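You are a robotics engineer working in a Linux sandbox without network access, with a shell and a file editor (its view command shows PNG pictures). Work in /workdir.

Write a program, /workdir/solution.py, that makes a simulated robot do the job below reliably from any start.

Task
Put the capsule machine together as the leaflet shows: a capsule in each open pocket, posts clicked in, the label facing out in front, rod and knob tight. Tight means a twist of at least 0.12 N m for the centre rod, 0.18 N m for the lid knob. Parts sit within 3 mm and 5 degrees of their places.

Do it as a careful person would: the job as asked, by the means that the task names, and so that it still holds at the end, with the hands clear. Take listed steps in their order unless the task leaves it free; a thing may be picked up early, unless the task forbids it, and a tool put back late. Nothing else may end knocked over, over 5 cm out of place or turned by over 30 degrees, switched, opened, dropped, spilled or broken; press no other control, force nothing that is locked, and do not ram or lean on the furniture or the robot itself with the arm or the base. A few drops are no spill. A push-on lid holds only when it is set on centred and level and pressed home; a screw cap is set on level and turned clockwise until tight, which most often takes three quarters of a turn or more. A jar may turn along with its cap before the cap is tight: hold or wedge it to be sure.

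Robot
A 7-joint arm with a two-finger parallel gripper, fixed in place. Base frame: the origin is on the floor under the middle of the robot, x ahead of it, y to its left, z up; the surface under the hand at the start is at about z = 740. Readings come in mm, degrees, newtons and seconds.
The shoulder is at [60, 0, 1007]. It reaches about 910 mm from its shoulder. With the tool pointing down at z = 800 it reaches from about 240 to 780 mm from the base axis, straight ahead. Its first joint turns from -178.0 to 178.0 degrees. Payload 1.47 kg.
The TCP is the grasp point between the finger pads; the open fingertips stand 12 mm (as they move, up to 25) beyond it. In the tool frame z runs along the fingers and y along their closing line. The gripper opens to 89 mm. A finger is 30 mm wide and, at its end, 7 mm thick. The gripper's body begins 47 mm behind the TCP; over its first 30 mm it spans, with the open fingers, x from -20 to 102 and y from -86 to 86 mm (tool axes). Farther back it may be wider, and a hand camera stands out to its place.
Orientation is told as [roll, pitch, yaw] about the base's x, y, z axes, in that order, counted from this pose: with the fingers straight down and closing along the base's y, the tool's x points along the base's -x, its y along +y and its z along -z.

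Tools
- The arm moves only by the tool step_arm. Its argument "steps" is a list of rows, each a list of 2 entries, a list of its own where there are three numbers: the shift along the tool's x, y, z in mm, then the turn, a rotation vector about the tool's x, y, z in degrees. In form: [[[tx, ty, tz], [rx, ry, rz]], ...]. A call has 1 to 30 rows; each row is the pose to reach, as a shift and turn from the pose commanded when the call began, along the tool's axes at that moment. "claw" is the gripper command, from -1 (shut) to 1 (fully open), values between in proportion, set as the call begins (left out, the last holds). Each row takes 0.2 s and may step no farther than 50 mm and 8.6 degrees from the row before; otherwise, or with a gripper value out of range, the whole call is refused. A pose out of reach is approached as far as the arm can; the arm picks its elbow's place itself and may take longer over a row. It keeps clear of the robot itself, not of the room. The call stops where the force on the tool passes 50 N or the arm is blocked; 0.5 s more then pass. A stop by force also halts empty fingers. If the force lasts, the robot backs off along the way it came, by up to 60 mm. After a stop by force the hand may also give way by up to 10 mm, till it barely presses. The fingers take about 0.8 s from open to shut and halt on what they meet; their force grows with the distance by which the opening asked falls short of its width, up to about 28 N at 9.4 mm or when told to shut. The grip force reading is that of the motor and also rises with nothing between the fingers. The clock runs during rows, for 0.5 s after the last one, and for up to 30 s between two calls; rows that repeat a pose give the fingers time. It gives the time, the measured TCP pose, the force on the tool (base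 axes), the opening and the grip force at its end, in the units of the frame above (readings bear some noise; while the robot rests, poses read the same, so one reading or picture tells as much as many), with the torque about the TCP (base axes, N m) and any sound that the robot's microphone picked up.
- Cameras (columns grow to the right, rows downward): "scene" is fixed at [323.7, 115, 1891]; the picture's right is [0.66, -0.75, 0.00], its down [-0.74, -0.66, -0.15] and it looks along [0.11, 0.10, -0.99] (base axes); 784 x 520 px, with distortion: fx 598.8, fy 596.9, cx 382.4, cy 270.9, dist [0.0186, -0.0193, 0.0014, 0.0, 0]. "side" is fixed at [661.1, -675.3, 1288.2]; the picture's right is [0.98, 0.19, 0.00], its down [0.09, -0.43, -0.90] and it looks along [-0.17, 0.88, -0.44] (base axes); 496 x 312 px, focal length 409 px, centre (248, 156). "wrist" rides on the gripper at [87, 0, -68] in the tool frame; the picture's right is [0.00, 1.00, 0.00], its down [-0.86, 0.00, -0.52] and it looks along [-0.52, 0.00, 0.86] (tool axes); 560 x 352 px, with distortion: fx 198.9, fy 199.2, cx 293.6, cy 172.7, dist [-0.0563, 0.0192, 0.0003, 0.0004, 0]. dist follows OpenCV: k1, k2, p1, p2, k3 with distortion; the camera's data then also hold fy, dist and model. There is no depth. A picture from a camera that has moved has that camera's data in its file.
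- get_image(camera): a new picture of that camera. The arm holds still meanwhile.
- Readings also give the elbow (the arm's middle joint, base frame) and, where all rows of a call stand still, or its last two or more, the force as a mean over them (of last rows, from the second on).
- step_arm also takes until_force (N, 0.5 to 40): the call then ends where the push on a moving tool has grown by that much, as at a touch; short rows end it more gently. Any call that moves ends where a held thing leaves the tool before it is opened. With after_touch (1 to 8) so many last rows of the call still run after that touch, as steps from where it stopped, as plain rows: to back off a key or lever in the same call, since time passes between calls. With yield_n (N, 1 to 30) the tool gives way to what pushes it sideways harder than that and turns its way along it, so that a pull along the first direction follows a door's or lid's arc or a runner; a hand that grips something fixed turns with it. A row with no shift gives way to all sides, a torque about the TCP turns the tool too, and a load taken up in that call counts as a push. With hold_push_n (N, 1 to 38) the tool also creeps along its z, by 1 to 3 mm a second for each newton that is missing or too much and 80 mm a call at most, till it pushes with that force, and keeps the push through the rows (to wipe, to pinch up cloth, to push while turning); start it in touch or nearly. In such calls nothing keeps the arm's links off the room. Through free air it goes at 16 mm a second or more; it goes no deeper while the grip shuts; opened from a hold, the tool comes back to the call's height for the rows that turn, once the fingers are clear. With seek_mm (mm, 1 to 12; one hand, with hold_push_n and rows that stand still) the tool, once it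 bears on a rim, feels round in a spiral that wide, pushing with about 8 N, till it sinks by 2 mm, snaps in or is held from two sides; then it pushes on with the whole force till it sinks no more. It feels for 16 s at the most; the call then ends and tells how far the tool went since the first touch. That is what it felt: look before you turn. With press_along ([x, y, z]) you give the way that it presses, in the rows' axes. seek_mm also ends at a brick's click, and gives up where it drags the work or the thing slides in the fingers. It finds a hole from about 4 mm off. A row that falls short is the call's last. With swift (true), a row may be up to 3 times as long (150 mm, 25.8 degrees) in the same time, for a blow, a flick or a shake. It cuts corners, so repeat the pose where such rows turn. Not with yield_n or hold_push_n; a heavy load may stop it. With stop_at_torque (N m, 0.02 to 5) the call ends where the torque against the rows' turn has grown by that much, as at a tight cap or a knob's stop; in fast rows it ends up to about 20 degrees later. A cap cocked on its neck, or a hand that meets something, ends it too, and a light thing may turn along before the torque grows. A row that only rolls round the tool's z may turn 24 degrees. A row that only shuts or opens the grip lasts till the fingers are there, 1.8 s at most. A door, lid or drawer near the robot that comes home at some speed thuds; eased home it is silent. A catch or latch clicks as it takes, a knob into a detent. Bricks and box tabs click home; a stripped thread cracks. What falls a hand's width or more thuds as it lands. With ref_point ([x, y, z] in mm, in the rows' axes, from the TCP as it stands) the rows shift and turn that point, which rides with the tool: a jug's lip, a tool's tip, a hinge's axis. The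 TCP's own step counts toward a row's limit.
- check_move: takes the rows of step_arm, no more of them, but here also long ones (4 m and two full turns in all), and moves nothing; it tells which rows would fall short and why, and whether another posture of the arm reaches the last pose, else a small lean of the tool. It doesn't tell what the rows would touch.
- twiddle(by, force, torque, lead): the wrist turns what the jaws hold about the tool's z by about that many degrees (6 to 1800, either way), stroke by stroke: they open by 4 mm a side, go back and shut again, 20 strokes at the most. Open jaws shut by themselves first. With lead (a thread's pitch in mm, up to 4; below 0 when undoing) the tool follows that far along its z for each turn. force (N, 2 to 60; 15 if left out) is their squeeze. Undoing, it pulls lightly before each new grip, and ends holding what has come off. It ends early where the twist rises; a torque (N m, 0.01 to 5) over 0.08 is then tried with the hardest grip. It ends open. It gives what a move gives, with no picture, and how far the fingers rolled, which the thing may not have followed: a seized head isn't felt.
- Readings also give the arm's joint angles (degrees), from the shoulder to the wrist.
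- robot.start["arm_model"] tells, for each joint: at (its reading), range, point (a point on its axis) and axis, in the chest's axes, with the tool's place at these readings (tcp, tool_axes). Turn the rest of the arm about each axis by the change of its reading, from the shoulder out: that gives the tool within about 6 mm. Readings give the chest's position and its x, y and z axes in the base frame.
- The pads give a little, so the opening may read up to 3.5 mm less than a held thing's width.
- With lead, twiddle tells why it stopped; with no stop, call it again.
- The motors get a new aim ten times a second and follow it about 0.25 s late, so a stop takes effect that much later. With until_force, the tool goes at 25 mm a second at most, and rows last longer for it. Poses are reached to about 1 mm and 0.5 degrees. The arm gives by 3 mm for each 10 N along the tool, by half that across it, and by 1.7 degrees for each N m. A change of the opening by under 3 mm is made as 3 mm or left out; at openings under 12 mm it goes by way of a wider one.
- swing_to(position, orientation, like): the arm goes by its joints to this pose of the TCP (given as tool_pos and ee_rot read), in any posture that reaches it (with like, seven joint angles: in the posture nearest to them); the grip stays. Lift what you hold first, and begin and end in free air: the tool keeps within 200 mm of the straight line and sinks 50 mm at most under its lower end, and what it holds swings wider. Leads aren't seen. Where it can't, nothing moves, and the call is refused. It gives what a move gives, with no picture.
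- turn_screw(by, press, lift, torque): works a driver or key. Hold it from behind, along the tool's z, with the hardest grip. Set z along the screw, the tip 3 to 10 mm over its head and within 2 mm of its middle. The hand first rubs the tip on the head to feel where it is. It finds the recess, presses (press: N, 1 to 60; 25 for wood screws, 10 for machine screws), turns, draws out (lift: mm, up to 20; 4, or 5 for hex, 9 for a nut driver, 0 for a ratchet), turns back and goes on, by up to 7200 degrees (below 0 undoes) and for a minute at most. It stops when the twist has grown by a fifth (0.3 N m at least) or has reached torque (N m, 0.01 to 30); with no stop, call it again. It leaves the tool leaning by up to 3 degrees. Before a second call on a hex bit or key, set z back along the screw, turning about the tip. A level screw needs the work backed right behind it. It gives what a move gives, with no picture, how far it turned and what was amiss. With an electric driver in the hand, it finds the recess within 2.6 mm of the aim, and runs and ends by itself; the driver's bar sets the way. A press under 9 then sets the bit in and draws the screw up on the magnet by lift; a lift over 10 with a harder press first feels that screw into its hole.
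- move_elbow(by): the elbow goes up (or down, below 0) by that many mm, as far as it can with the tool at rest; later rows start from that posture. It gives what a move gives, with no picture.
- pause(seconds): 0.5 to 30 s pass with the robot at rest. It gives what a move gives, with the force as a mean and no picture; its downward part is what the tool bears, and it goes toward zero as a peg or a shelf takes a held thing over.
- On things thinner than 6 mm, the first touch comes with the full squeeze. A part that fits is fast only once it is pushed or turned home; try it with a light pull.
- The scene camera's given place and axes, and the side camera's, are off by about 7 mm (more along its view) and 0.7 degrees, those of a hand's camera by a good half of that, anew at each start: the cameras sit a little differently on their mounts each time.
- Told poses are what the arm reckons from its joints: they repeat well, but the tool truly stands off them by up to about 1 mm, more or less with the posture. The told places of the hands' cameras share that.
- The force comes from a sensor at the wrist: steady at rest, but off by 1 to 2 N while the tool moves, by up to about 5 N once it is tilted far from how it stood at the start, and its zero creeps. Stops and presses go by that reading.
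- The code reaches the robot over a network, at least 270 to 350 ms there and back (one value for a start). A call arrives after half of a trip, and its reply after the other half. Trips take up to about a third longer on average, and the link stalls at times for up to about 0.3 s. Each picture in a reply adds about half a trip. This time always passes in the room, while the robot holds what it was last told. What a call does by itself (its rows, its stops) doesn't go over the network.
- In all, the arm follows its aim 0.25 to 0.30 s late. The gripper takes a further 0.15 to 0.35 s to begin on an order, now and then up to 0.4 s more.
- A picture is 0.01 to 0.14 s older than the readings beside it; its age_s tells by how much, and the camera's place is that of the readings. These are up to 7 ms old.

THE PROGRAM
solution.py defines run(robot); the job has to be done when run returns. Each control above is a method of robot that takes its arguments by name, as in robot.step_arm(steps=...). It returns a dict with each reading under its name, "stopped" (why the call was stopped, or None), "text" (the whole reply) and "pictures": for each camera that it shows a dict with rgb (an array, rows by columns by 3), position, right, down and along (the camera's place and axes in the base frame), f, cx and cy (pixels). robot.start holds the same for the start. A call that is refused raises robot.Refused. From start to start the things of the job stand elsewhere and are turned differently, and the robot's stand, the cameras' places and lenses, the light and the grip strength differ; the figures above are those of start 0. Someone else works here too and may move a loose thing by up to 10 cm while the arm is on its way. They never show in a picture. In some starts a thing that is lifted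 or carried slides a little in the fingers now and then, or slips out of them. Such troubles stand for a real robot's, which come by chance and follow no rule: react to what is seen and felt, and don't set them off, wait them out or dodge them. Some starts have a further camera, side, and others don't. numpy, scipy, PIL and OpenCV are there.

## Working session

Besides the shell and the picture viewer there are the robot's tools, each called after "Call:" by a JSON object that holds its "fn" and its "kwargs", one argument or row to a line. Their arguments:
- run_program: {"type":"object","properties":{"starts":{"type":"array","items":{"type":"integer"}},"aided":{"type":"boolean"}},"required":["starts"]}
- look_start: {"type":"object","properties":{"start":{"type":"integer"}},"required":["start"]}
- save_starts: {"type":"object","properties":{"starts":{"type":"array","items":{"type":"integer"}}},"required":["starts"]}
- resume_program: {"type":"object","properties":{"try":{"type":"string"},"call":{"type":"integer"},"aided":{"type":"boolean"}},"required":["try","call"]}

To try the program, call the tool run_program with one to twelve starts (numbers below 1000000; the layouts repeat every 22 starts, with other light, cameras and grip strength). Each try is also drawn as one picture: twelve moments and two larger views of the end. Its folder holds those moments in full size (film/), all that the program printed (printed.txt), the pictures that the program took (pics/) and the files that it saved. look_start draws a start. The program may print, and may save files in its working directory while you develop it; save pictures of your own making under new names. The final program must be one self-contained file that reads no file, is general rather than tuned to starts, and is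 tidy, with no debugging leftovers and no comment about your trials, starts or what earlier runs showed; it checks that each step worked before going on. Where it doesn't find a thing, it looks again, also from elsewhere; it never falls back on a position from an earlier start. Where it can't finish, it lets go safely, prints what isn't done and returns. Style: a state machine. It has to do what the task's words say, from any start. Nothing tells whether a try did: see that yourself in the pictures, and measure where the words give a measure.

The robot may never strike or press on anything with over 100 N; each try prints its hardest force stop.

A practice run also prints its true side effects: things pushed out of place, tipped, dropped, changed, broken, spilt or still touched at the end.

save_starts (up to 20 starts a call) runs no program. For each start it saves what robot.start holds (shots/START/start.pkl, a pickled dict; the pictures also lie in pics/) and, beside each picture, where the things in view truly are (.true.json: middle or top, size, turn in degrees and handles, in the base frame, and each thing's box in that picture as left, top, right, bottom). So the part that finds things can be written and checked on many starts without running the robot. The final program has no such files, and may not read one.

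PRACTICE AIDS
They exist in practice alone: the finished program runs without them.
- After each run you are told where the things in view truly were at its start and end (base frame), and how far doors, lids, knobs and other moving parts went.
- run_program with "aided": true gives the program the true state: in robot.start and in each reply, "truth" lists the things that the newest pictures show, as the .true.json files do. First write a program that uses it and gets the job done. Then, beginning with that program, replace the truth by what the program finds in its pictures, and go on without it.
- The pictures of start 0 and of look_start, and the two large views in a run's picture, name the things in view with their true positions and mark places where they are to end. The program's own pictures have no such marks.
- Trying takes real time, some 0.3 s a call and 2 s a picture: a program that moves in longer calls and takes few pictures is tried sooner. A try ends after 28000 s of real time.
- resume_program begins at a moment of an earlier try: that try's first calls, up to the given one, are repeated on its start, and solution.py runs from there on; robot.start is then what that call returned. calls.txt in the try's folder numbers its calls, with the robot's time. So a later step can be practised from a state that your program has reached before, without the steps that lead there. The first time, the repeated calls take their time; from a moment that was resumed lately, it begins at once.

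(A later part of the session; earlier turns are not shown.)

View /workdir/m.png

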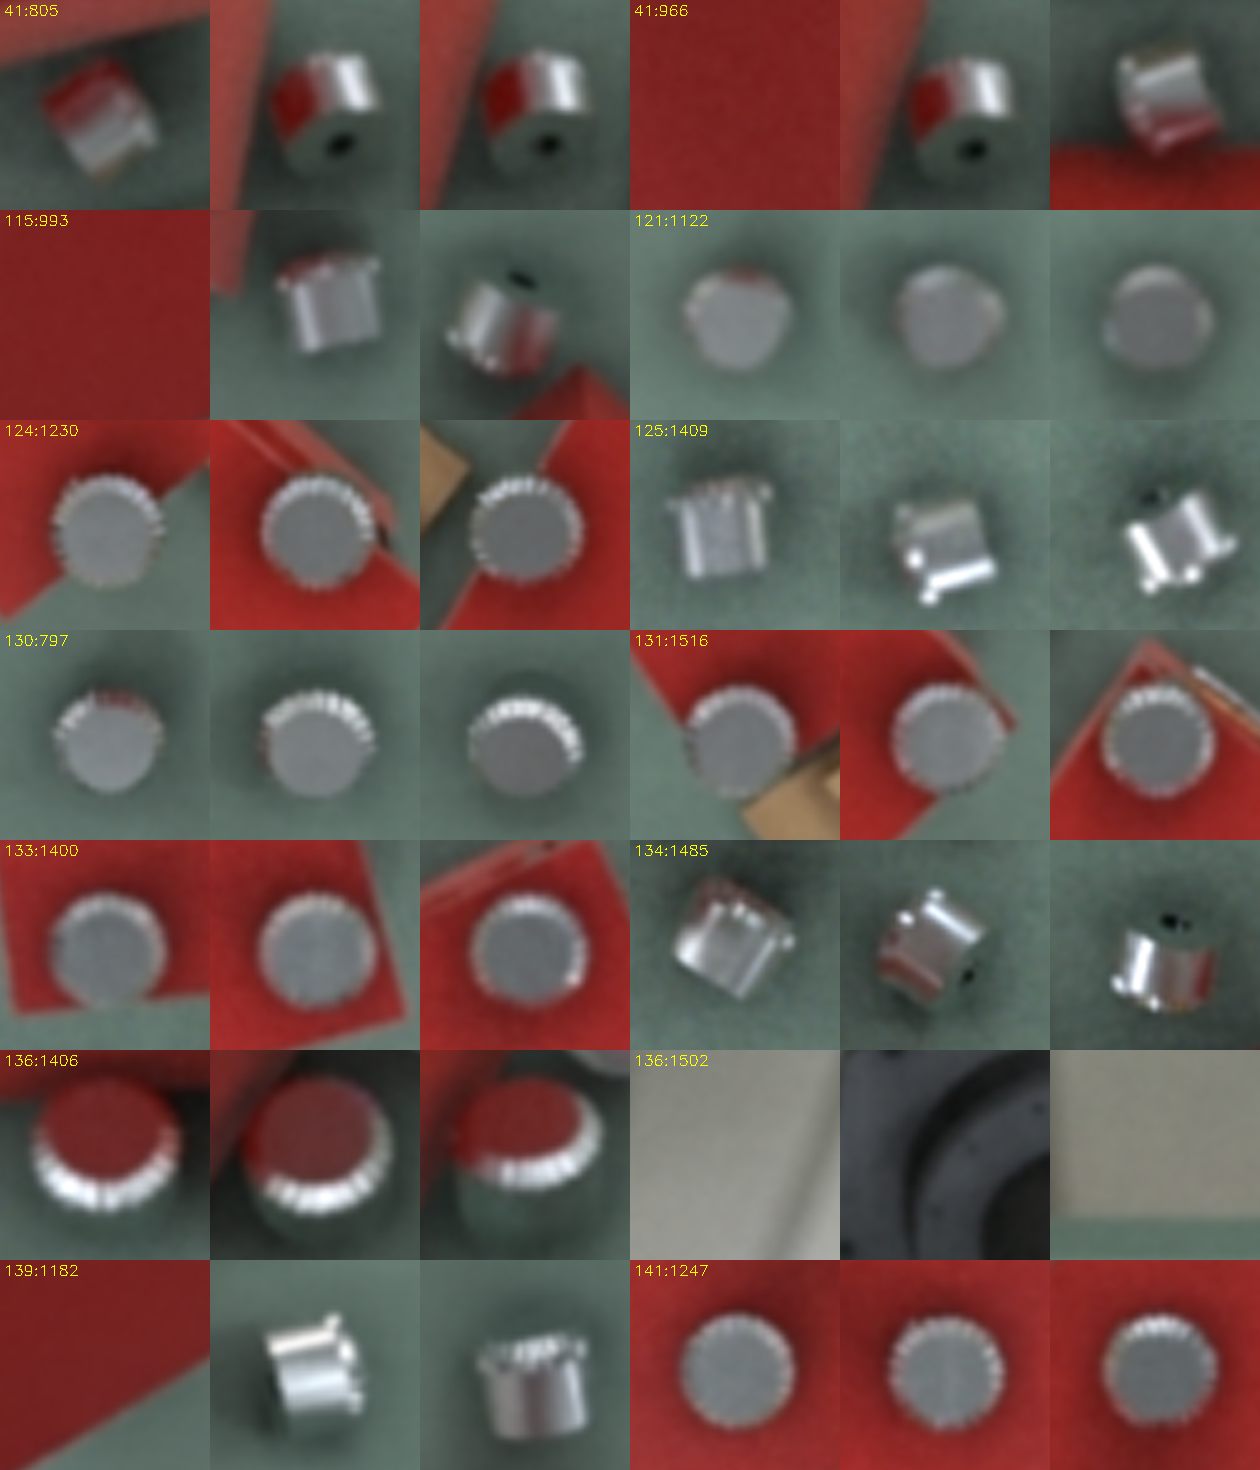

